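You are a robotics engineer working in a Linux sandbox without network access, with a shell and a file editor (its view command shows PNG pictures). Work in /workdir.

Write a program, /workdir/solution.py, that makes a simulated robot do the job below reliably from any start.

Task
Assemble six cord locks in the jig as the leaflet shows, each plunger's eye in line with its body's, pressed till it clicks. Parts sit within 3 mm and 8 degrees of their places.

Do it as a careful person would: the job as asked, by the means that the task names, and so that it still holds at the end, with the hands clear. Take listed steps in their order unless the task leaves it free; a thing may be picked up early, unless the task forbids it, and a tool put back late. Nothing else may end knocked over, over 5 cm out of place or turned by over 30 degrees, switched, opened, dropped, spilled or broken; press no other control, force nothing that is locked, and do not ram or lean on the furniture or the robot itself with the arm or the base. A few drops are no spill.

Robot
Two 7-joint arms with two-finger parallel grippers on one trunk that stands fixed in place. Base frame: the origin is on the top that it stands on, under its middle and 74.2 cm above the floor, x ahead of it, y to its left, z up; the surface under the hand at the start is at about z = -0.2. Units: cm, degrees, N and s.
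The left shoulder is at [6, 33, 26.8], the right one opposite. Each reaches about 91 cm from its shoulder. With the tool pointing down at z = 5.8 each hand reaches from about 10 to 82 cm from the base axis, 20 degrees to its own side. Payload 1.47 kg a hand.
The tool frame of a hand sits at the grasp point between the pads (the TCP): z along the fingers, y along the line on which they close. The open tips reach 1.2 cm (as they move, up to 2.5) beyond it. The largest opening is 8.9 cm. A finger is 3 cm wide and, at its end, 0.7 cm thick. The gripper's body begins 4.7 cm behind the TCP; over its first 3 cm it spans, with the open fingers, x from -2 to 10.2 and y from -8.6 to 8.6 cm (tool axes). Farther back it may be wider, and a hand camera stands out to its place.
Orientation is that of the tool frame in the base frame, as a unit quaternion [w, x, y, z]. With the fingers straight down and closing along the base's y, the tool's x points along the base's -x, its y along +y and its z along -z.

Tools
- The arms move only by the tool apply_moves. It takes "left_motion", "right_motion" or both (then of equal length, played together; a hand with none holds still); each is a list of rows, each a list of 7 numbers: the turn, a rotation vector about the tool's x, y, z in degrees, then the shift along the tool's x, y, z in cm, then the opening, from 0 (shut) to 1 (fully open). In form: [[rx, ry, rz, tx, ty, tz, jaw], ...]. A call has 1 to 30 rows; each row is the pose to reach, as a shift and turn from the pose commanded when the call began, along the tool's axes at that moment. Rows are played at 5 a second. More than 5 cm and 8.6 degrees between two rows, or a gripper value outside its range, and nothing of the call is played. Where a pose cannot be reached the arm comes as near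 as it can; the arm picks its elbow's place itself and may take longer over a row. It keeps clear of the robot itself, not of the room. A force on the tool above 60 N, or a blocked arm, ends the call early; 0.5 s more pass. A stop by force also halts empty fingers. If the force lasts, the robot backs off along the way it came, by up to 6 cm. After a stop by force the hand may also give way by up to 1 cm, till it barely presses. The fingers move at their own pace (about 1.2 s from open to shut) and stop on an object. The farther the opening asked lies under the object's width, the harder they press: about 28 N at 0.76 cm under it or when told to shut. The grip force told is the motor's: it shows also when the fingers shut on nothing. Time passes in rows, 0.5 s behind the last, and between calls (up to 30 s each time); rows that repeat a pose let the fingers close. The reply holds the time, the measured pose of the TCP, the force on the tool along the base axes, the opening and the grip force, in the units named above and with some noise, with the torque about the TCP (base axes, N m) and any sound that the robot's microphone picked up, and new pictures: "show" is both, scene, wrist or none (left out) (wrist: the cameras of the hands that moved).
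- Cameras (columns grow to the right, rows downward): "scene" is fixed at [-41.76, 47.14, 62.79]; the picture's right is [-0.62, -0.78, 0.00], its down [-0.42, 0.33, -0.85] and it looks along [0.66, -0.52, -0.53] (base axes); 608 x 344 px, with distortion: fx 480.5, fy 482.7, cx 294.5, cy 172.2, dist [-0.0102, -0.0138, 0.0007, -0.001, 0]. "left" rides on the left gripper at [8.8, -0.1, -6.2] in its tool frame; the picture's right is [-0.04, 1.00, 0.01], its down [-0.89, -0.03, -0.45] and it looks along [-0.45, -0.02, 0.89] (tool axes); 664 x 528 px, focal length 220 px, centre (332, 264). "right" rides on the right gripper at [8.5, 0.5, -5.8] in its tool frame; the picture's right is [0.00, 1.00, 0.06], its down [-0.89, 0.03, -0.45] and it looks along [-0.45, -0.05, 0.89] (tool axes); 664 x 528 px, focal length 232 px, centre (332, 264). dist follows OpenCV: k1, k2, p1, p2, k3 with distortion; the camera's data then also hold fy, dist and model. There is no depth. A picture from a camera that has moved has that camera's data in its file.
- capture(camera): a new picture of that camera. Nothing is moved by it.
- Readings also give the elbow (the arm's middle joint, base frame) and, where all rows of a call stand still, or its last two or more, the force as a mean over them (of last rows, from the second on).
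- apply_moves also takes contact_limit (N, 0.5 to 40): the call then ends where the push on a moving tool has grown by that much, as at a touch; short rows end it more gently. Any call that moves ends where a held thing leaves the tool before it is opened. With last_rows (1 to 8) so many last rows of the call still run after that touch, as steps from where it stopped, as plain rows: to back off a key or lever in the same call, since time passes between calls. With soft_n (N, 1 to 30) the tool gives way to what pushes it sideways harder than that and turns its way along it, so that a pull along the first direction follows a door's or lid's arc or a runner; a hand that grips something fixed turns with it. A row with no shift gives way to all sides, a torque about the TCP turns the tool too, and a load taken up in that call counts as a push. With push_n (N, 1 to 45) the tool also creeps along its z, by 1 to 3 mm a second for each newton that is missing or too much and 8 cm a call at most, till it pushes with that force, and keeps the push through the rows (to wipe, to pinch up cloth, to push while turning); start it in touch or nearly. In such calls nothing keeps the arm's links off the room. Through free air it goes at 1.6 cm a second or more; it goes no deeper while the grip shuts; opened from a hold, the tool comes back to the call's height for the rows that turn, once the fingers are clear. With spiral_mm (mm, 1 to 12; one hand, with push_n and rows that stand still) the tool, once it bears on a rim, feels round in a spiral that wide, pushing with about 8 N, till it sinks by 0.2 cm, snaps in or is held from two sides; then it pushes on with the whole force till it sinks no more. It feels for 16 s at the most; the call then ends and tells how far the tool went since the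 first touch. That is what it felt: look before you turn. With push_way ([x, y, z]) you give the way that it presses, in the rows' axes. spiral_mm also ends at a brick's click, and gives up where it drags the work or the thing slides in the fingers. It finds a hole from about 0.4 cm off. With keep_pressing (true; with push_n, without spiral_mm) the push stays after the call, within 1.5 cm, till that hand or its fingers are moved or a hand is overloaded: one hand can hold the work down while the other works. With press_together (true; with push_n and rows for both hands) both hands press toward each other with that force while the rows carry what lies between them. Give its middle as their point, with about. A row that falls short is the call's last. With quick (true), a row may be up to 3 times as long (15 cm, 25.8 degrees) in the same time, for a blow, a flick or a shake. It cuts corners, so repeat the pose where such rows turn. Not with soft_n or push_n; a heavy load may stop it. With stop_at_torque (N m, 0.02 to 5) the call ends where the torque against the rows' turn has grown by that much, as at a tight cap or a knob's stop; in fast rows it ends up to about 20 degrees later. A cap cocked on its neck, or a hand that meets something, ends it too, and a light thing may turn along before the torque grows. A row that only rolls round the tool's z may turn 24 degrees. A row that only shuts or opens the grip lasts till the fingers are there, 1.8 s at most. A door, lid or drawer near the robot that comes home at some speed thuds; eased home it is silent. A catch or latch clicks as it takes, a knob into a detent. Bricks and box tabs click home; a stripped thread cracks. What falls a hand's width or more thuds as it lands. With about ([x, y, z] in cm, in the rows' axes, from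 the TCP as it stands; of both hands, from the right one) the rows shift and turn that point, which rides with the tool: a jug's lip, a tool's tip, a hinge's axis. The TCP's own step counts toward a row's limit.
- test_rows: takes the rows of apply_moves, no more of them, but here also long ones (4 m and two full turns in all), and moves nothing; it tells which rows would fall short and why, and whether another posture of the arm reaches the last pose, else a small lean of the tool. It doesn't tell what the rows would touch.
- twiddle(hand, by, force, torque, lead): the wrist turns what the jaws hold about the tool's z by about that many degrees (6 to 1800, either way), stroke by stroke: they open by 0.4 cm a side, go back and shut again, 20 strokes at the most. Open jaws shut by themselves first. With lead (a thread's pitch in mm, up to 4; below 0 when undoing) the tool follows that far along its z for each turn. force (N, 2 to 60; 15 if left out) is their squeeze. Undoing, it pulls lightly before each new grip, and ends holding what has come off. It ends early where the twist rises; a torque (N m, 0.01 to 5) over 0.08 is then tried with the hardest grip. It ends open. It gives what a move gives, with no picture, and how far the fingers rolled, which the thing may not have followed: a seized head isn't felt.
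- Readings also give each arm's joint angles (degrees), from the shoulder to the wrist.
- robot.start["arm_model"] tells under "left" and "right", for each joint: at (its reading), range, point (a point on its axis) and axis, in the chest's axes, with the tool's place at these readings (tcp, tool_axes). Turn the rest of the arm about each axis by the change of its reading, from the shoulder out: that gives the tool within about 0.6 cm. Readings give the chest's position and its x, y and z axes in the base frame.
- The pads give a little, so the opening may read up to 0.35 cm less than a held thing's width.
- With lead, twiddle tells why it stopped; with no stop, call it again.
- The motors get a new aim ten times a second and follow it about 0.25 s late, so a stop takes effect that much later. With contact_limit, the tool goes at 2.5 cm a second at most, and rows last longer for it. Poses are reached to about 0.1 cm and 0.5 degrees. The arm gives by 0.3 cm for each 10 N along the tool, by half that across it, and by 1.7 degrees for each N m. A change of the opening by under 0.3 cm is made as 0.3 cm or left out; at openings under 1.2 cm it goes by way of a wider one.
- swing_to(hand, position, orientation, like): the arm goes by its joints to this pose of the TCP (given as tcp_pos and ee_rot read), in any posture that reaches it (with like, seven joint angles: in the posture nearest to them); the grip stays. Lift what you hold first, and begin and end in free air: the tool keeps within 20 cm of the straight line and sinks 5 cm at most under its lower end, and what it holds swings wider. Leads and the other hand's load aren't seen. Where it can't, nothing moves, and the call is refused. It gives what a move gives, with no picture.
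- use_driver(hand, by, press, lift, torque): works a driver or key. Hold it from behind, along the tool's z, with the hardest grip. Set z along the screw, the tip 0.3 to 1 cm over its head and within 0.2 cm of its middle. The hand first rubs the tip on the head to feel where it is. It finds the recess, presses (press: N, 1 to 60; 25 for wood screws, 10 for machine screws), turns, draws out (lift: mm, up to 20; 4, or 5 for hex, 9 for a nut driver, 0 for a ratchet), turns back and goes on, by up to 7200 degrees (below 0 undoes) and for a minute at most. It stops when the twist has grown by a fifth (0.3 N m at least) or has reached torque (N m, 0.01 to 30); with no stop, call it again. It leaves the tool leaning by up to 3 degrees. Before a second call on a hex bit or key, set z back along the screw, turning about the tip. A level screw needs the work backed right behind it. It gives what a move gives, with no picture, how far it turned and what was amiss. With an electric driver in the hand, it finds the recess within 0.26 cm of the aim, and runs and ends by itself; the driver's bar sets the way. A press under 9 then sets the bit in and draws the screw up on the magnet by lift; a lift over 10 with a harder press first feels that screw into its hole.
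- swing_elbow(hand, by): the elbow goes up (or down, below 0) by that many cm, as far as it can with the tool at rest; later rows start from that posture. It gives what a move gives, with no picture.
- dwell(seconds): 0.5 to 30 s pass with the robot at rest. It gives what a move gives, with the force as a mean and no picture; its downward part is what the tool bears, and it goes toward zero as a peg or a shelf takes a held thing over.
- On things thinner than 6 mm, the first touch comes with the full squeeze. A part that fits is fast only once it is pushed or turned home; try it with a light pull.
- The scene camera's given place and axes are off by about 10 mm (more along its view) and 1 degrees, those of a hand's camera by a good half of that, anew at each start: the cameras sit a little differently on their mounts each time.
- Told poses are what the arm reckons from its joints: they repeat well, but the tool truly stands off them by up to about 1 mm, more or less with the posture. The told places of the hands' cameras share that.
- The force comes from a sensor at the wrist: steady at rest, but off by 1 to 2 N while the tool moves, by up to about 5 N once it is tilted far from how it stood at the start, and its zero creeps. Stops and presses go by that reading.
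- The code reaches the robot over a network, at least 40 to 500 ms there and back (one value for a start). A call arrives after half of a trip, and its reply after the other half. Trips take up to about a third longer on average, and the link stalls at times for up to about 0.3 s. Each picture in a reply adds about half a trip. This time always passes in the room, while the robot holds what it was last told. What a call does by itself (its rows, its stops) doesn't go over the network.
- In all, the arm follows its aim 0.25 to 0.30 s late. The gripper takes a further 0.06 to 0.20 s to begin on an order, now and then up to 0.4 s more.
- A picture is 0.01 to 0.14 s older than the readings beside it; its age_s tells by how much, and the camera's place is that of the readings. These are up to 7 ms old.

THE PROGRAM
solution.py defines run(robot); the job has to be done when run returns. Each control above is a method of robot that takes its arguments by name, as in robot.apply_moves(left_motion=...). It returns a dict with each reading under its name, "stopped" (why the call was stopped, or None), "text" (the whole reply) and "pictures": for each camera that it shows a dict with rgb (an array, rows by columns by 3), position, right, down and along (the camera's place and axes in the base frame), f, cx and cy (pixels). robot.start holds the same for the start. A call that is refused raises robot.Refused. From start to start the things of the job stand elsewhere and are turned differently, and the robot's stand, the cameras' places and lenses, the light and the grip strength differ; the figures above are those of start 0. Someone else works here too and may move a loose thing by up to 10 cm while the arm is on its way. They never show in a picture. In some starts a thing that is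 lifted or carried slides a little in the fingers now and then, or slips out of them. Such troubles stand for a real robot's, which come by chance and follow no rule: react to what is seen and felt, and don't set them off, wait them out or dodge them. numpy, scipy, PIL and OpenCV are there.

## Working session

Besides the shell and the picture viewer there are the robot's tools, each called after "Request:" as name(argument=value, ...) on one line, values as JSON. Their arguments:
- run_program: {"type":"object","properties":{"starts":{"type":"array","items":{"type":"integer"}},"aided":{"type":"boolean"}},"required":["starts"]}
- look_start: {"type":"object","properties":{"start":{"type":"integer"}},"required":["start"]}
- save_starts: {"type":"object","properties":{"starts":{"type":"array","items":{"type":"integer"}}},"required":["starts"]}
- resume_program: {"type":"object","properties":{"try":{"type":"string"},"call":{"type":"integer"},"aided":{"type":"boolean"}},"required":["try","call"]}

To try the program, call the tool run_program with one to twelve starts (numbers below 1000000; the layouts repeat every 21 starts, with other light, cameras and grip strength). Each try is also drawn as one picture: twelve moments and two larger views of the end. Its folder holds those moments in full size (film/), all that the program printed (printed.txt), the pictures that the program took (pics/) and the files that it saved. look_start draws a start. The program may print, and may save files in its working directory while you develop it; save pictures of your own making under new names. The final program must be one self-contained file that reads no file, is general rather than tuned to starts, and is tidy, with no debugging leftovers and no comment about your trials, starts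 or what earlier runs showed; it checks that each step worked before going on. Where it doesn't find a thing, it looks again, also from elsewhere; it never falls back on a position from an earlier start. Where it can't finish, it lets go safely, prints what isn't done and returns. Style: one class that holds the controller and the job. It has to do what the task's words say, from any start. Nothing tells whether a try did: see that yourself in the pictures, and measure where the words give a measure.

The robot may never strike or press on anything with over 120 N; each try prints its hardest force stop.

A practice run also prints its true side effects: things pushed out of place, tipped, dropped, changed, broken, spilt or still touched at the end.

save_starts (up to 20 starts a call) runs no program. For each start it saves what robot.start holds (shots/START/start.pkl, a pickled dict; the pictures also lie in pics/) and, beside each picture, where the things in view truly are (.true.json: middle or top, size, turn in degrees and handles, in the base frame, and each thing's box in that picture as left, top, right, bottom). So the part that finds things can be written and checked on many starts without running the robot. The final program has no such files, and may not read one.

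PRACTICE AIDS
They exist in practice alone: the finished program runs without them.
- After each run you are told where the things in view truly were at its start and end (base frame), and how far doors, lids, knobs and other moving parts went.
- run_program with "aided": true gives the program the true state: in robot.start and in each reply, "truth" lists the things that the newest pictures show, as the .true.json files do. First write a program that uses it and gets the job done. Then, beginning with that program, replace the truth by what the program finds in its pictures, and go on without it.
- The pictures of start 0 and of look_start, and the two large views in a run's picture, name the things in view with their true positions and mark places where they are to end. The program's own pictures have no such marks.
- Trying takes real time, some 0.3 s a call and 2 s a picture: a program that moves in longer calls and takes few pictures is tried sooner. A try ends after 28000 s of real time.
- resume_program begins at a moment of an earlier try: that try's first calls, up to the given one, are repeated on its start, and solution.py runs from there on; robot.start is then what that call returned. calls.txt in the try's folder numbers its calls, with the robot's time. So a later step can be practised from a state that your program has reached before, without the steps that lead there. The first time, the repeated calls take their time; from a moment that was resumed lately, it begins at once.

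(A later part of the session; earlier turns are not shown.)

```bash
cd /workdir && ls src dev runs | head -150 && ls runs/052_start55667 runs/052_start55667/pics && cat runs/052_start55667/printed.txt && wc -l src/*.py solution.py
```

```text
dev:
J0.pkl
J9.pkl
base0.py
built.py
cache
cal_0_left.npy
cal_0_right.npy
cal_9_left.npy
cal_9_right.npy
common.py
data.py
dbg.py
e1.py
e2.py
e3.py
e4.py
e5.py
e6.py
e7.py
ed.py
exp0.py
final.sh
final_v1.py
final_v2.py
final_v3.py
final_v4.py
harness.py
kept.py
kin0.py
layouts.py
lg.sh
m.py
meas.py
mis.sh
mk.sh
mock.py
mont.py
over.py
res.py
show.py
src_v1
src_v3
story.py
stub1.py
t1.py
t10.py
t11.py
t12.py
t13.py
t14.py
t15.py
t16.py
t17.py
t18.py
t19.py
t2.py
t20.py
t21.py
t22.py
t23.py
t24.py
t25.py
t26.py
t27.py
t28.py
t3.py
t30.py
t31.py
t32.py
t33.py
t34.py
t35.py
t36.py
t37.py
t38.py
t39.py
t4.py
t40.py
t41.py
t42.py
t43.py
t44.py
t45.py
t46.py
t47.py
t48.py
t49.py
t5.py
t50.py
t51.py
t52.py
t53.py
t54.py
t55.py
t56.py
t57.py
t58.py
t59.py
t6.py
t60.py
t61.py
t62.py
t63.py
t64.py
t65.py
t66.py
t67.py
t7.py
t8.py
t9.py
tmp_mod.py
verify.py
x1.py
x2.py
x3.py
x4.py
x5.py

runs:
002_start1
004_start0
005_start0
006_start15
006_start9
007_start0
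007_start9
008_start0
009_start0
010_start0
011_start0
012_start0
013_start0
014_start0
015_start0
016_start0
017_start0
018_start0
019_start0
020_start16
020_start4
021_start0
021_start1
021_start10
021_start2
021_start3
021_start5
021_start6
021_start7
021_start8
runs/052_start55667:
calls.txt
film
film.png
pics
printed.txt
solution.py

runs/052_start55667/pics:
000_left.json
000_left.png
000_right.json
000_right.png
000_scene.json
000_scene.png
003_left.json
003_left.png
006_left.json
006_left.png
008_left.json
008_left.png
014_right.json
014_right.png
016_right.json
016_right.png
019_right.json
019_right.png
023_right.json
023_right.png
026_right.json
026_right.png
029_right.json
029_right.png
031_right.json
031_right.png
034_right.json
034_right.png
036_right.json
036_right.png
039_right.json
039_right.png
041_right.json
041_right.png
044_right.json
044_right.png
046_right.json
046_right.png
049_right.json
049_right.png
054_left.json
054_left.png
057_left.json
057_left.png
060_left.json
060_left.png
062_left.json
062_left.png
066_left.json
066_left.png
068_left.json
068_left.png
073_left.json
073_left.png
076_left.json
076_left.png
078_left.json
078_left.png
080_left.json
080_left.png
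083_left.json
083_left.png
085_left.json
085_left.png
088_left.json
088_left.png
090_left.json
090_left.png
092_left.json
092_left.png
095_left.json
095_left.png
097_left.json
097_left.png
100_left.json
100_left.png
102_left.json
102_left.png
104_left.json
104_left.png
107_left.json
107_left.png
110_left.json
110_left.png
112_left.json
112_left.png
115_left.json
115_left.png
117_left.json
117_left.png
120_left.json
120_left.png
Mishap: the leaflet could not be read
Not done: no cord lock has been assembled.
    50 src/00_head.py
    74 src/05_util.py
    73 src/07_shapes.py
    56 src/08_things.py
    33 src/10_init.py
   201 src/20_kin.py
   259 src/30_move.py
   137 src/40_camera.py
    60 src/45_fit.py
   184 src/50_survey.py
    31 src/52_leaflet.py
    45 src/54_racks.py
   261 src/56_parts.py
   137 src/60_plan.py
   167 src/70_handle.py
   209 src/80_job.py
  1965 solution.py
  3942 total
```

```bash
cd /workdir && cat src/52_leaflet.py; cat dev/mk.sh dev/final.sh
```

```text
    def read_leaflet(self):
        """The colours of the six dots in the view from above, from left to right, or None."""
        step, left = 0.08, -32
        points = self.grid(self.leaflet.pose, (left, -left), (1, 28), step)
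        coarse, solids = points[:150:10, 200:600:10], self.jig_boxes() + self.trunk
        views = [view for view in self.views if self.in_sight(view, coarse, solids).mean() > 0.4]
        views = sorted(views, key=lambda view: np.linalg.norm(view.pose[:3, 3] - points[70, 520]))[:8]
        if not views:
            return None
        whites = [np.median(self.pick_pixels(view.rgb, self.project(view, coarse))
                            [self.in_sight(view, coarse, solids)], axis=0) for view in views]
        sheet = self.overlay(views, [np.float32(view.rgb / white) for view, white in zip(views, whites)],
                             points, solids)[0]
        sheet = cv2.GaussianBlur(sheet, None, 1.5)
        vivid = np.ptp(sheet, axis=2)
        best = (0, None, None, None)
        for pitch in np.arange(14, 28, 0.2):
            beside = [np.roll(vivid, side * round(pitch / 2), axis) for side in (1, -1) for axis in (0, 1)]
            dots, offsets = vivid - np.max(beside, axis=0), np.int32(np.round((np.arange(6) - 2.5) * pitch))
            six = np.array([np.roll(dots, -offset, 1) for offset in offsets])
            score = six.min(0) + 0.3 * six.mean(0)
            row, column = np.unravel_index(score.argmax(), score.shape)
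            if score[row, column] > best[0]:
                best = score[row, column], pitch * step, row, column + offsets
        score, pitch, row, columns = best
        if score < 0.08:
            return None
        self.leaflet = Record(pose=self.leaflet.pose @ pose_of((left + columns.mean() * step - 8.2 * pitch) * X),
                              width=26 * pitch, height=16.5 * pitch)
        return [colour_name(rgb) for rgb in sheet[row, columns]]
cd /workdir; cat src/*.py dev/dbg.py > solution.py; python3 -m py_compile solution.py && echo built
cd /workdir; cat src/*.py | grep -v "self\.note(" | python3 -c "
import sys
s=sys.stdin.read().replace('''    def note(self, *a, **k):
        pass

''','')
open('solution.py','w').write(s)"; python3 -m py_compile solution.py && echo final built
```

```bash
cd /workdir && cat src/50_survey.py src/80_job.py
```

```text
    # ---------------------------------------------------------- the workplace

    def jig_boxes(self):
        """Boxes round the jig's block, the tabs at its ends and the screws in them."""
        sizes = self.scale * np.array([[12, 2.48, JIG_HEIGHT, 0.5], [14.1, 1.25, 0.42, 0], [13.6, 0.55, 0.7, 0.5]])
        foot = self.jig.pose @ pose_of(self.scale * np.array([0, -0.4, -JIG_HEIGHT]))
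        return [box(foot, size[:3], size[3]) for size in sizes]

    def furniture(self):
        """Boxes round everything that the robot has to keep clear of, except the parts."""
        solids = [box(pose_of([0, 0, self.table - 50]), [300, 300, 50])]
        if self.jig:
            solids += self.jig_boxes()
        if self.leaflet:
            sheet = self.leaflet
            wall = sheet.pose @ pose_of(rotation=turn(X, -60)) @ pose_of(28 * Y)
            solids += [box(sheet.pose @ pose_of(-10 * Z), [sheet.width / 2, sheet.height, 10]),
                       box(wall, [100, 10, 150])]
        return solids + self.racks

    def screens(self):
        """Boxes round the larger things that may stand in the line of sight."""
        return self.furniture()[1:] + self.trunk + self.feet

    def vantages(self, point, height, arms=None, lean=0, facing=None, bearing=None):
        """Ways to look at a point, from above or aslant along a bearing, with the cost of each."""
        screens = self.screens()
        solids = self.furniture()[:1] + screens + self.fences + self.part_boxes()
        yaws = np.arange(0, 360, 30)
        rotations = turn(Z, yaws) @ turn(Y, lean) @ POINTING_DOWN
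        stands = [(0, 0), *itertools.product((0.4, 0.9), range(0, 360, 45))]
        options = []
        for arm, rise, (share, way) in itertools.product(arms or self.arms.values(), (1, 1.2, 1.5), stands):
            eye = point + rise * height * (Z + share * turn(Z, way + (bearing or 0)) @ X)
            if self.screened(Record(pose=pose_of(eye)), point, screens):
                continue
            poses = pose_of(eye - rotations @ arm.mount[:3, 3], rotations)
            sight = (point - eye) @ (poses @ arm.mount)[:, :3, :3]
            tips = ([1.6, 0, self.tip_reach(arm.gap)] - arm.mount[:3, 3]) @ arm.mount[:3, :3]
            across, down = sight[:, :2].T / sight[:, 2].clip(0.01)
            usable = ((np.abs(across) < 1.1) & (down > -0.85) & (down < tips[1] / tips[2] + 0.1)
                      & ((np.abs(across) > 0.5) | (down < tips[1] / tips[2] - 0.25))
                      & (self.hand_gap(arm, poses, arm.gap, solids) > 2))
            wanted = 0 if bearing is None else 0.9
            cost = 3 * (rise - 1) + 3 * abs(share * np.exp(1j * np.radians(wrap(way, 180))) - wanted)
            for yaw, pose in zip(yaws[usable], poses[usable]):
                trip = (np.linalg.norm(pose[:3, 3] - arm.aim[:3, 3]) / 40
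                        + np.linalg.norm(turn_vector(pose[:3, :3].T @ arm.aim[:3, :3])) / 150)
                askew = 0 if facing is None else abs(wrap(yaw - facing)) / 20
                options.append(Record(arm=arm, pose=pose, cost=cost + trip + askew))
        return options

    def look_at(self, point, height, **how):
        """A picture of a point from about that height above it, or None."""
        for option in itertools.islice(self.easiest(self.vantages(point, height, **how)), 4):
            if self.travel(option.arm, option.pose):
                return self.look(option.arm)
        return None

    def keep(self, view):
        if view:
            self.views.append(view)

    def overlay(self, views, images, points, solids=()):
        """The mean of what the pictures show at the points of a grid, and how many show each."""
        total, count = 0, 0
        for view, image in zip(views, images):
            seen = self.in_sight(view, points, solids)
            total = total + (self.pick_pixels(image, self.project(view, points)).T * np.float32(seen).T).T
            count = count + seen
        return (total.T / np.maximum(count, 1).T).T.astype(np.float32), count

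    def find_jig(self):
        """Look for a grey bar on the wood, and make sure of it by the edges of its nests."""
        greys = [np.log((view.rgb[..., 2] + np.float32(10)) / (view.rgb[..., 0] + np.float32(10)))
                 for view in self.views]
        guesses, step, middle = [], 0.3, np.array([32, -5, 0])
        for height in (0, 1, 2, 3):
            points = self.grid(pose_of(middle + height * Z), (-48, 48.1), (-48, 48.1), step)
            grey = self.overlay(self.views, greys, points)[0]
            for yaw in range(-180, 0, 3):
                turned = cv2.warpAffine(grey, cv2.getRotationMatrix2D((160, 160), yaw, 1), None)
                along, across = cv2.blur(turned, (25, 4)), cv2.blur(turned, (6, 15))
                score = np.min([np.roll(along, (5 * side, by), (0, 1)) - np.roll(along, (12 * side, by), (0, 1))
                                for side in (1, -1) for by in (-25, 0, 25)]
                               + [np.roll(across, 33 * side, 1) - np.roll(across, 50 * side, 1)
                                  for side in (1, -1)], axis=0)
                score = cv2.blur(score, (11, 3))
                row, column = np.unravel_index(score.argmax(), score.shape)
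                place = middle + turn(Z, yaw) @ [(column - 160) * step, (row - 160) * step, height]
                guesses.append((score.max(), pose_of(place, turn(Z, yaw))))

        def best_fit(middles):
            return max((self.fit(JIG, spun(middle, half) @ pose_of(0.4 * Y), 1.0, self.views,
                                 (2, 2, 2, 0, 0, 10, 0.1), (10, 7, 5, 3, 2, 2))
                        for middle in middles for half in (0, 180)), key=lambda fit: fit[2])

        bar = best_fit(pose for _, pose in sorted(guesses, key=lambda guess: -guess[0])[:4])[0]
        return best_fit(bar @ pose_of([shift, -0.4, 0]) for shift in np.linspace(-PITCH, PITCH, 9))

    def set_jig(self, pose, scale, quality):
        if quality > 0.45 and 0.8 < scale < 1.25:
            self.jig, self.scale = Record(pose=pose), scale
            self.table = pose[2, 3] - JIG_HEIGHT * scale

    def find_leaflet(self, landmarks):
        """The leaning plane behind the jig on which most landmarks lie.

        Its frame stands on the table, with x to the reader's right and y up the sheet.
        """
        local = (landmarks - self.jig.pose[:3, 3]) @ self.jig.pose[:3, :3]
        marks = landmarks[(local[:, 2] > 1) & (local[:, 2] < 24) & (np.hypot(*local.T[:2]) < 50)]
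        best = (0, None, None)
        for yaw in np.arange(-170, -10, 0.5):
            rotation = turn(Z, yaw) @ turn(X, 60)
            depths = np.sort(marks @ rotation[:, 2])
            counts = np.searchsorted(depths, depths + 0.3) - np.arange(len(depths))
            if counts.max(initial=0) > best[0]:
                best = counts.max(), rotation, depths[counts.argmax()] + 0.15
        count, rotation, depth = best
        if count >= 20:
            on = np.median(marks[np.abs(marks @ rotation[:, 2] - depth) < 0.3] @ rotation, axis=0)
            middle = rotation @ on
            foot = middle - rotation[:, 1] * (middle[2] - self.table) / rotation[2, 1]
            self.leaflet = Record(pose=pose_of(foot, rotation), width=90, height=30)
        return count

    def take_bearings(self):
        """Look the bench over from high up, till the jig and the leaflet are found."""
        self.views = [self.make_view(arm, self.robot.start["pictures"][hand])
                      for hand, arm in self.arms.items()]
        middle = np.mean([arm.aim[1, 3] for arm in self.arms.values()])
        for aside in (0, 18, -18):
            for arm, side in zip(self.arms.values(), (1, -1)):
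                for ahead, out, facing in ((31, 10, 0), (30, -4, 60), (30, 2, 150)):
                    self.keep(self.look_at(np.array([ahead, middle + side * (out + aside), 0]), 28,
                                           arms=[arm], facing=side * facing))
            landmarks = self.calibrate()
            self.set_jig(*self.find_jig())
            if self.jig:
                self.find_leaflet(landmarks)
            if self.leaflet:
                return True
        return False

    def bench(self, widest=12):
        """The area in which parts are looked for; it widens when searches keep coming up short."""
        wider = np.clip(4 * (self.vain_searches - 1), 0, widest)
        return box(self.jig.pose @ pose_of(BENCH_MIDDLE), BENCH_HALF + wider)

    def bench_spots(self):
        """Places to look at, in a zigzag over the bench."""
        spots = np.array([(x, y * (-1) ** i, 0.5) for i, x in enumerate(range(-27, 40, 13)) for y in (-15, 0, 15)])
        return placed(self.jig.pose, spots * self.bench().half / BENCH_HALF)

    def scan_bench(self):
        """Take close pictures of the leaflet, the jig and the bench round it, and calibrate on them."""
        jig, sheet = self.jig.pose, self.leaflet.pose
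        ahead = angle_about(Z, X, sheet[:3, 1])
        spots = self.bench_spots()
        divide = np.clip(np.median(spots[:, 1]), -20, 20)
        for arm, side in zip(reversed(self.arms.values()), (-1, 1)):
            for x, y, height, lean, facing in ((12, 5, 17, 0, 0), (4, 9, 14, -30, 0), (0, 8, 19, 0, 90),
                                               (8, 6, 20, 25, 170)):
                self.keep(self.look_at(placed(sheet, np.array([[x, y, 1]]))[0], height, arms=[arm],
                                       lean=lean, facing=ahead + side * facing))
            for height, lean, facing in ((17, 25, 90), (14, -20, 60), (17, 25, 0)):
                self.keep(self.look_at(jig[:3, 3] + Z, height, arms=[arm], lean=lean,
                                       facing=ahead + side * facing))
            for spot in spots[side * (spots[:, 1] - divide) > 0][::-side]:
                self.keep(self.look_at(spot, 21, arms=[arm]))
        landmarks = self.calibrate()
        self.set_jig(*self.fit(JIG, jig, self.scale, self.nearest_views(jig[:3, 3] + Z, 12),
                               (1, 1, 1, 0, 0, 5, 0.1), (8, 5, 3, 2, 2)))
        self.find_leaflet(landmarks)

    def nearest_views(self, point, count, views=None):
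        """The pictures that show a point and its surroundings best."""
        around = point + np.array([[[0, 0, 0], [1, 1, 0], [1, -1, 0], [-1, 1, 0], [-1, -1, 0]]])
        solids = self.screens()
        showing = [view for view in (self.views if views is None else views)
                   if self.in_sight(view, around).all() and not self.screened(view, point, solids)]
        return sorted(showing, key=lambda view: np.linalg.norm(view.pose[:3, 3] - point))[:count]

    # ----------------------------------------------------------------- the job

    def survey(self):
        """Find the jig, read the leaflet, and note where the racks and the parts are."""
        if not self.take_bearings():
            raise RuntimeError("the jig and its leaflet were not found")
        self.scan_bench()
        colours = self.read_leaflet()
        for x in (18, -10, 8, 26, 0):
            if not colours:
                self.keep(self.look_at(placed(self.leaflet.pose, np.array([[x, 6, 1]]))[0], 15))
                self.find_leaflet(self.calibrate())
                colours = self.read_leaflet()
        if not colours:
            raise RuntimeError("the leaflet could not be read")
        self.nests = [Record(number=i + 1, colour=colour, parts=[], checked=0, clicked=False, yaws={},
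                             seat=pose_of((NESTS[i] - NEST_DEPTH * Z) * self.scale))
                      for i, colour in enumerate(colours)]
        self.last_seen = self.jig.pose[:3, 3]
        self.find_racks()
        for arm in self.arms.values():
            self.set_gap(arm, 2.6)
        self.take_stock(self.views, self.bench())
        if not self.all_known():
            self.search_bench()

    def distance(self, part, place):
        return np.linalg.norm((self.middle(part) - place)[:2])

    def choose(self, kind, nest):
        """The loose part to be moved next, and whether it is for the nest or only in its way."""
        loose = [part for part in self.parts if not part.nest]
        for part in loose:
            if (self.floor(self.middle(part)) > self.table + 1 and self.tries_at(self.middle(part)) < 4
                    and self.distance(part, self.nest_pose(nest)[:3, 3]) < 3.5):
                return part, False
        suited = [part for part in loose if part.kind == kind and part.colour in (nest.colour, "steel")]
        if not suited:
            raise RuntimeError(f"no {kind} was found for nest {nest.number}")

        def merit(part):
            room = clearance(self.middle(part)[None], 0, self.obstacles(part)[1:])
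            return min(room, 2.5) - self.tries_at(self.middle(part)) - self.distance(part, self.last_seen) / 300

        return max(suited, key=merit), True

    def inspect(self, part):
        """Have a close look at a loose part; return the part as it is now seen, and the pictures."""
        self.last_seen = self.middle(part)
        self.tried.append(self.last_seen)
        views = self.views_of(part)
        self.forget(part)
        spots = [spot.place for spot in self.find_spots(views, self.last_seen, (4, 4))
                 if spot.colour == part.colour and self.distance(part, spot.place) < 1
                 and (spot.wiry or part.kind != "spring")]
        seen = self.identify(part.colour, spots[0] if spots else self.last_seen - 0.5 * Z, views, part)
        self.note('inspect', seen, views, quality=seen.quality, spot=len(spots))
        if seen.kind != part.kind or seen.quality < (0.22 if spots else 0.4) or part.kind == "spring" and not spots:
            raise RuntimeError(f"the {part.kind} is not where it was")
        self.parts.append(seen)
        return seen, views

    def fit_part(self, kind, nest):
        """Put a part of a kind into a nest, or else move something so that the next go can."""
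        part, wanted = self.choose(kind, nest)
        part, views = self.inspect(part)
        plan = self.plan_next_move(part, nest) if wanted else None
        if not plan or plan.cost > EASY and tilt(part.pose) > 45:
            aside = self.plan_setting_aside(part, nest if wanted else None)
            if aside and (not plan or aside.cost < plan.cost - 1.5):
                plan = aside
        near = [other for other in self.parts
                if other is not part and not other.nest and self.distance(other, self.last_seen) < 4]
        if not plan and near:
            part, views = self.inspect(min(near, key=lambda other: self.tries_at(self.middle(other))
                                           + self.distance(other, self.last_seen)))
            plan = self.plan_setting_aside(part, None)
        if not plan:
            raise RuntimeError(f"there is no room to grip the {part.kind}")
        self.note('plan' if plan.nest else 'aside', part, None, plan=plan)
        self.pick_up(part, plan.grip, views)
        self.last_seen = plan.goal[:3, 3]
        if plan.nest:
            self.enter(nest, self.insert(part, plan, nest))
        else:
            part.pose = self.set_down(plan.arm, plan.goal)
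            self.parts.append(part)
            self.tried = [place for place in self.tried if self.distance(part, place) > 1.5]

    def enter(self, nest, pose=None):
        """Note that the next part is in a nest."""
        kind = KINDS[len(nest.parts)]
        if pose is None or kind == "spring":
            pose = raised(self.nest_pose(nest), (0.2 if kind == "spring" else SEATS[kind][0]) * self.scale)
        nest.parts.append(Record(kind=kind, colour="steel" if kind == "spring" else nest.colour,
                                 pose=pose, nest=nest, turns=0))
        self.parts.append(nest.parts[-1])

    def strike_off(self, nest, count):
        """Note that a nest holds no more than so many parts."""
        for part in nest.parts[count:]:
            self.forget(part)
        nest.parts, nest.checked = nest.parts[:count], min(nest.checked, count)

    def check(self, nest):
        """See that the next part in a nest sits as it should, and put it straight if it does not."""
        part = nest.parts[nest.checked]
        seen = self.count_parts(nest) > 1 if part.kind == "spring" else self.examine(part)
        if not seen:
            self.strike_off(nest, nest.checked)
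            raise RuntimeError(f"the {part.kind} is not seen in nest {nest.number}")
        if part.kind != "spring":
            nest.yaws[part.kind], proud = seen
            by = (nest.yaws["body"] / 2 if part.kind == "plunger" else 0) - nest.yaws[part.kind]
            if (abs(by) > 2.5 + 0.5 * part.turns or proud > 0.2) and part.turns < 4 and not nest.clicked:
                part.turns += 1
                return self.straighten(part, by, proud)
        if part.kind == "body":
            mouth = placed(np.linalg.inv(self.jig.pose) @ part.pose, 2.3 * Z[None])[0]
            nest.seat[:2, 3] = mouth[:2]
        nest.checked += 1

    def go_on_with(self, nest):
        """Do the next thing that a nest needs."""
        clicks = self.clicks
        try:
            if nest.checked < len(nest.parts):
                self.check(nest)
            elif len(nest.parts) < len(KINDS):
                self.fit_part(KINDS[len(nest.parts)], nest)
            else:
                nest.checked -= 1
                self.press(nest)
        finally:
            nest.clicked |= self.clicks > clicks and len(nest.parts) == len(KINDS)

    def make_safe(self):
        """Put back what a hand holds, and lift the hands clear."""
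        for arm in self.arms.values():
            if arm.aim[2, 3] < self.table + 9:
                if not arm.load:
                    self.set_gap(arm, max(arm.gap, self.reply[arm.hand + "_finger_gap"] + 0.5))
                self.slide(arm, raised(arm.aim, HOVER), 1)
            if arm.load:
                self.last_seen = self.set_down(arm, arm.load.origin @ arm.load.pose)[:3, 3]

    def recover(self, nest, everywhere):
        """After a mishap, see what the nest holds and where the loose parts are."""
        self.make_safe()
        if nest.parts and not nest.clicked:
            count = self.count_parts(nest)
            self.strike_off(nest, count)
            if count == len(nest.parts) + 1:
                self.enter(nest)
        self.search_near(self.last_seen)
        if everywhere or not self.all_known():
            self.search_bench()

    def attempt(self, step, *details):
        """Do a step, and tell whether it went without a mishap."""
        try:
            step(*details)
            return True
        except (RuntimeError, ValueError, cv2.error, self.robot.Refused) as mishap:
            print("Mishap:", mishap)
            self.note('mishap', mishap)
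            return False

    def build_up(self, nest, count):
        """Work at a nest till it holds so many parts, all checked and the last one clicked, or give up."""
        mishaps, well = 0, True
        for _ in range(24):
            if nest.checked >= count and (count < len(KINDS) or nest.clicked) or mishaps > 7:
                return
            if well and not any(arm.load for arm in self.arms.values()):
                well = self.attempt(self.go_on_with, nest)
            else:
                well = self.attempt(self.recover, nest, mishaps in (3, 6))
            mishaps += not well

    def note(self, *a, **k):
        pass

    def report(self):
        for nest in self.nests:
            if len(nest.parts) < len(KINDS):
                print(f"Not done: nest {nest.number} has no {KINDS[len(nest.parts)]}.")
            elif not nest.clicked:
                print(f"Not done: the plunger in nest {nest.number} has not clicked.")
            elif nest.checked < len(KINDS) or np.ptp([0, *nest.yaws.values()]) > 8:
                print(f"Not done: the eyes in nest {nest.number} are not seen to be in line.")
            else:
                print(f"Done: the {nest.colour} cord lock in nest {nest.number}.")

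    def assemble(self):
        if self.attempt(self.survey):
            for count, _, nest in itertools.product((1, 2, 3), range(2), self.nests):
                self.build_up(nest, count)
        else:
            print("Not done: no cord lock has been assembled.")
        self.attempt(self.make_safe)
        for arm in self.arms.values():
            self.attempt(self.park, arm)
        self.report()


def run(robot):
    CordLockJob(robot).assemble()
```

View /workdir/runs/052_start55667/film.png

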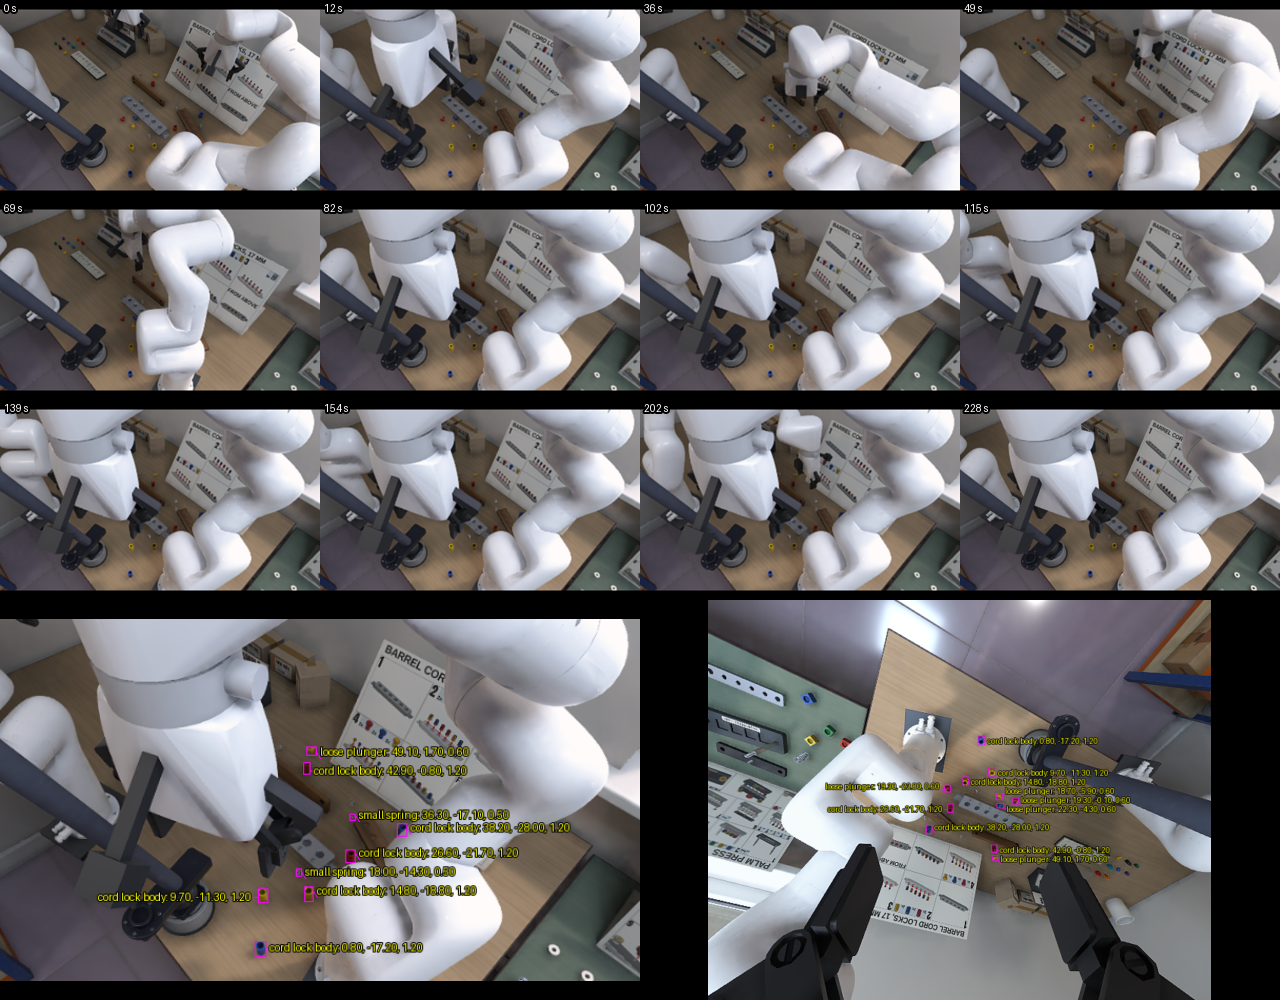

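```bash
cd /workdir && python3 - <<'E'
import glob,cv2,numpy as np
fs=sorted(glob.glob('runs/052_start55667/pics/*_left.png')+glob.glob('runs/052_start55667/pics/*_right.png'))
ims=[]
for f in fs:
    im=cv2.resize(cv2.imread(f),(266,211),interpolation=cv2.INTER_AREA)
    cv2.putText(im,f.split('/')[-1][:-4],(3,15),0,0.5,(0,255,255),1)
    ims.append(im)
while len(ims)%7: ims.append(np.zeros_like(ims[0]))
cv2.imwrite('/tmp/m55667.png',np.vstack([np.hstack(ims[i:i+7]) for i in range(0,len(ims),7)]))
E
cat runs/052_start55667/calls.txt | head -130; cat dev/data.py
```

```text
1 2.3 s swing_to
2 3.6 s apply_moves
3 4.5 s apply_moves
4 7.0 s apply_moves
5 7.9 s apply_moves
6 11.2 s apply_moves
7 12.1 s apply_moves
8 14.0 s swing_to
9 16.1 s swing_to
10 19.6 s apply_moves
11 20.6 s apply_moves
12 23.2 s apply_moves
13 24.1 s apply_moves
14 27.4 s apply_moves
15 28.3 s apply_moves
16 36.4 s swing_to
17 41.0 s apply_moves
18 41.9 s apply_moves
19 43.5 s apply_moves
20 44.5 s apply_moves
21 48.5 s apply_moves
22 49.4 s apply_moves
23 52.1 s apply_moves
24 53.0 s apply_moves
25 56.6 s swing_to
26 57.5 s apply_moves
27 59.8 s apply_moves
28 60.8 s apply_moves
29 63.2 s apply_moves
30 64.1 s apply_moves
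31 66.6 s apply_moves
32 67.5 s apply_moves
33 69.2 s apply_moves
34 70.1 s apply_moves
35 71.8 s apply_moves
36 72.7 s apply_moves
37 75.3 s apply_moves
38 76.2 s apply_moves
39 78.8 s swing_to
40 81.6 s swing_to
41 85.7 s apply_moves
42 86.7 s apply_moves
43 88.3 s apply_moves
44 89.3 s apply_moves
45 93.1 s apply_moves
46 94.0 s apply_moves
47 96.9 s apply_moves
48 97.8 s apply_moves
49 101.6 s swing_to
50 103.3 s apply_moves
51 104.2 s apply_moves
52 106.6 s apply_moves
53 107.5 s apply_moves
54 114.5 s apply_moves
55 117.5 s apply_moves
56 118.4 s apply_moves
57 123.3 s apply_moves
58 124.2 s apply_moves
59 125.9 s apply_moves
60 126.8 s apply_moves
61 128.7 s apply_moves
62 129.6 s apply_moves
63 131.1 s apply_moves
64 132.0 s apply_moves
65 134.5 s apply_moves
66 136.3 s apply_moves
67 138.8 s swing_to
68 139.7 s apply_moves
69 141.2 s apply_moves
70 142.2 s apply_moves
71 144.7 s apply_moves
72 146.4 s apply_moves
73 148.3 s apply_moves
74 149.2 s apply_moves
75 151.0 s apply_moves
76 151.9 s apply_moves
77 154.3 s apply_moves
78 156.1 s apply_moves
79 158.5 s apply_moves
80 159.4 s apply_moves
81 161.5 s apply_moves
82 162.4 s apply_moves
83 164.6 s swing_to
84 165.5 s apply_moves
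85 185.7 s apply_moves
86 186.6 s apply_moves
87 194.1 s apply_moves
88 195.0 s apply_moves
89 201.6 s apply_moves
90 202.5 s apply_moves
91 209.1 s apply_moves
92 210.0 s apply_moves
93 218.0 s apply_moves
94 219.7 s apply_moves
95 227.4 s swing_to
exec(open('/workdir/dev/meas.py').read())
def load(s,path=None):
    path=path or sorted(glob.glob(f'/workdir/runs/02[012]_start{s}/J.pkl'))[-1]
    d,L,log=pickle.load(open(path,'rb'))
    J=CordLockJob(d['robot']); d.pop('trunk'); J.__dict__.update(d)
    for v in J.views: J.locate_view(v)
    J.leaflet.width=90; J.leaflet.height=30
    T={}
    for v in J.views:
        for t in getattr(v,'truth',None) or []:
            T[(t['name'],tuple(np.round(t['centre'],0)))]=t
    for t in J.robot.start.get('truth',[]): T.setdefault((t['name'],tuple(np.round(t['centre'],0))),t)
    out=[]
    for t in T.values():
        if not any(u['name']==t['name'] and np.linalg.norm(np.subtract(u['centre'],t['centre']))<0.4 for u in out): out.append(t)
    J.truth=out
    return J,L
def ready(s):
    J,L=load(s); f=f'/workdir/dev/cache/r{s}.pkl'
    if not os.path.exists(f):
        J.order=J.read_leaflet(); J.find_racks(); pickle.dump((J.order,J.leaflet,J.racks),open(f,'wb'))
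    J.order,J.leaflet,J.racks=pickle.load(open(f,'rb'))
    return J
def each(f,items=range(21)):
    import multiprocessing as mp
    cv2.setNumThreads(1)
    return mp.Pool(2).map(f,items,1)
KINDS={'cord lock body':'body','small spring':'spring','loose plunger':'plunger'}
def crop(J,v,p,r=1.9,n=130,txt=''):
    c=J.project(v,p); half=r*v.f/((p-v.pose[:3,3])@v.pose[:3,2])
    x,y=np.meshgrid(*[np.linspace(-half,half,n)]*2)
    im=(255*np.clip(cv2.remap(v.rgb,np.float32(x+c[0]),np.float32(y+c[1]),cv2.INTER_CUBIC)/240,0,1)**.8).astype('u1')
    cv2.putText(im,f'{txt} {np.linalg.norm(p-v.pose[:3,3]):.0f}',(2,10),0,.35,(0,255,0)); return im
def stocked(s):
    J=ready(s); f=f'/workdir/dev/cache/stock{s}.pkl'
    for a in J.arms.values(): a.strains={}; a.gap=2.6
    for a in J.arms.values(): a.limits[5,0]=2
    J.nests=[Record(number=i+1,colour=c,seat=pose_of((NESTS[i]-NEST_DEPTH*Z)*J.scale),parts=[]) for i,c in enumerate(J.order)]
    if not os.path.exists(f):
        J.take_stock(J.views,J.bench()); pickle.dump(J.parts,open(f,'wb'))
    J.parts=pickle.load(open(f,'rb')); J.fence_in()
    return J
def from_run(name):
    d,K,S=pickle.load(open(f'/workdir/runs/{name}/J.pkl','rb'))
    J=CordLockJob(d['robot']); lim={h:a.limits for h,a in J.arms.items()}; d.pop('trunk'); d.pop('feet'); J.__dict__.update(d)
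    for h,a in J.arms.items(): a.limits=lim[h]; a.strains={}; a.load=None
    for k in K: k.view.arm=J.arms[k.view.arm]
    for v in J.views+[k.view for k in K]: J.locate_view(v)
    return J,K,S
```

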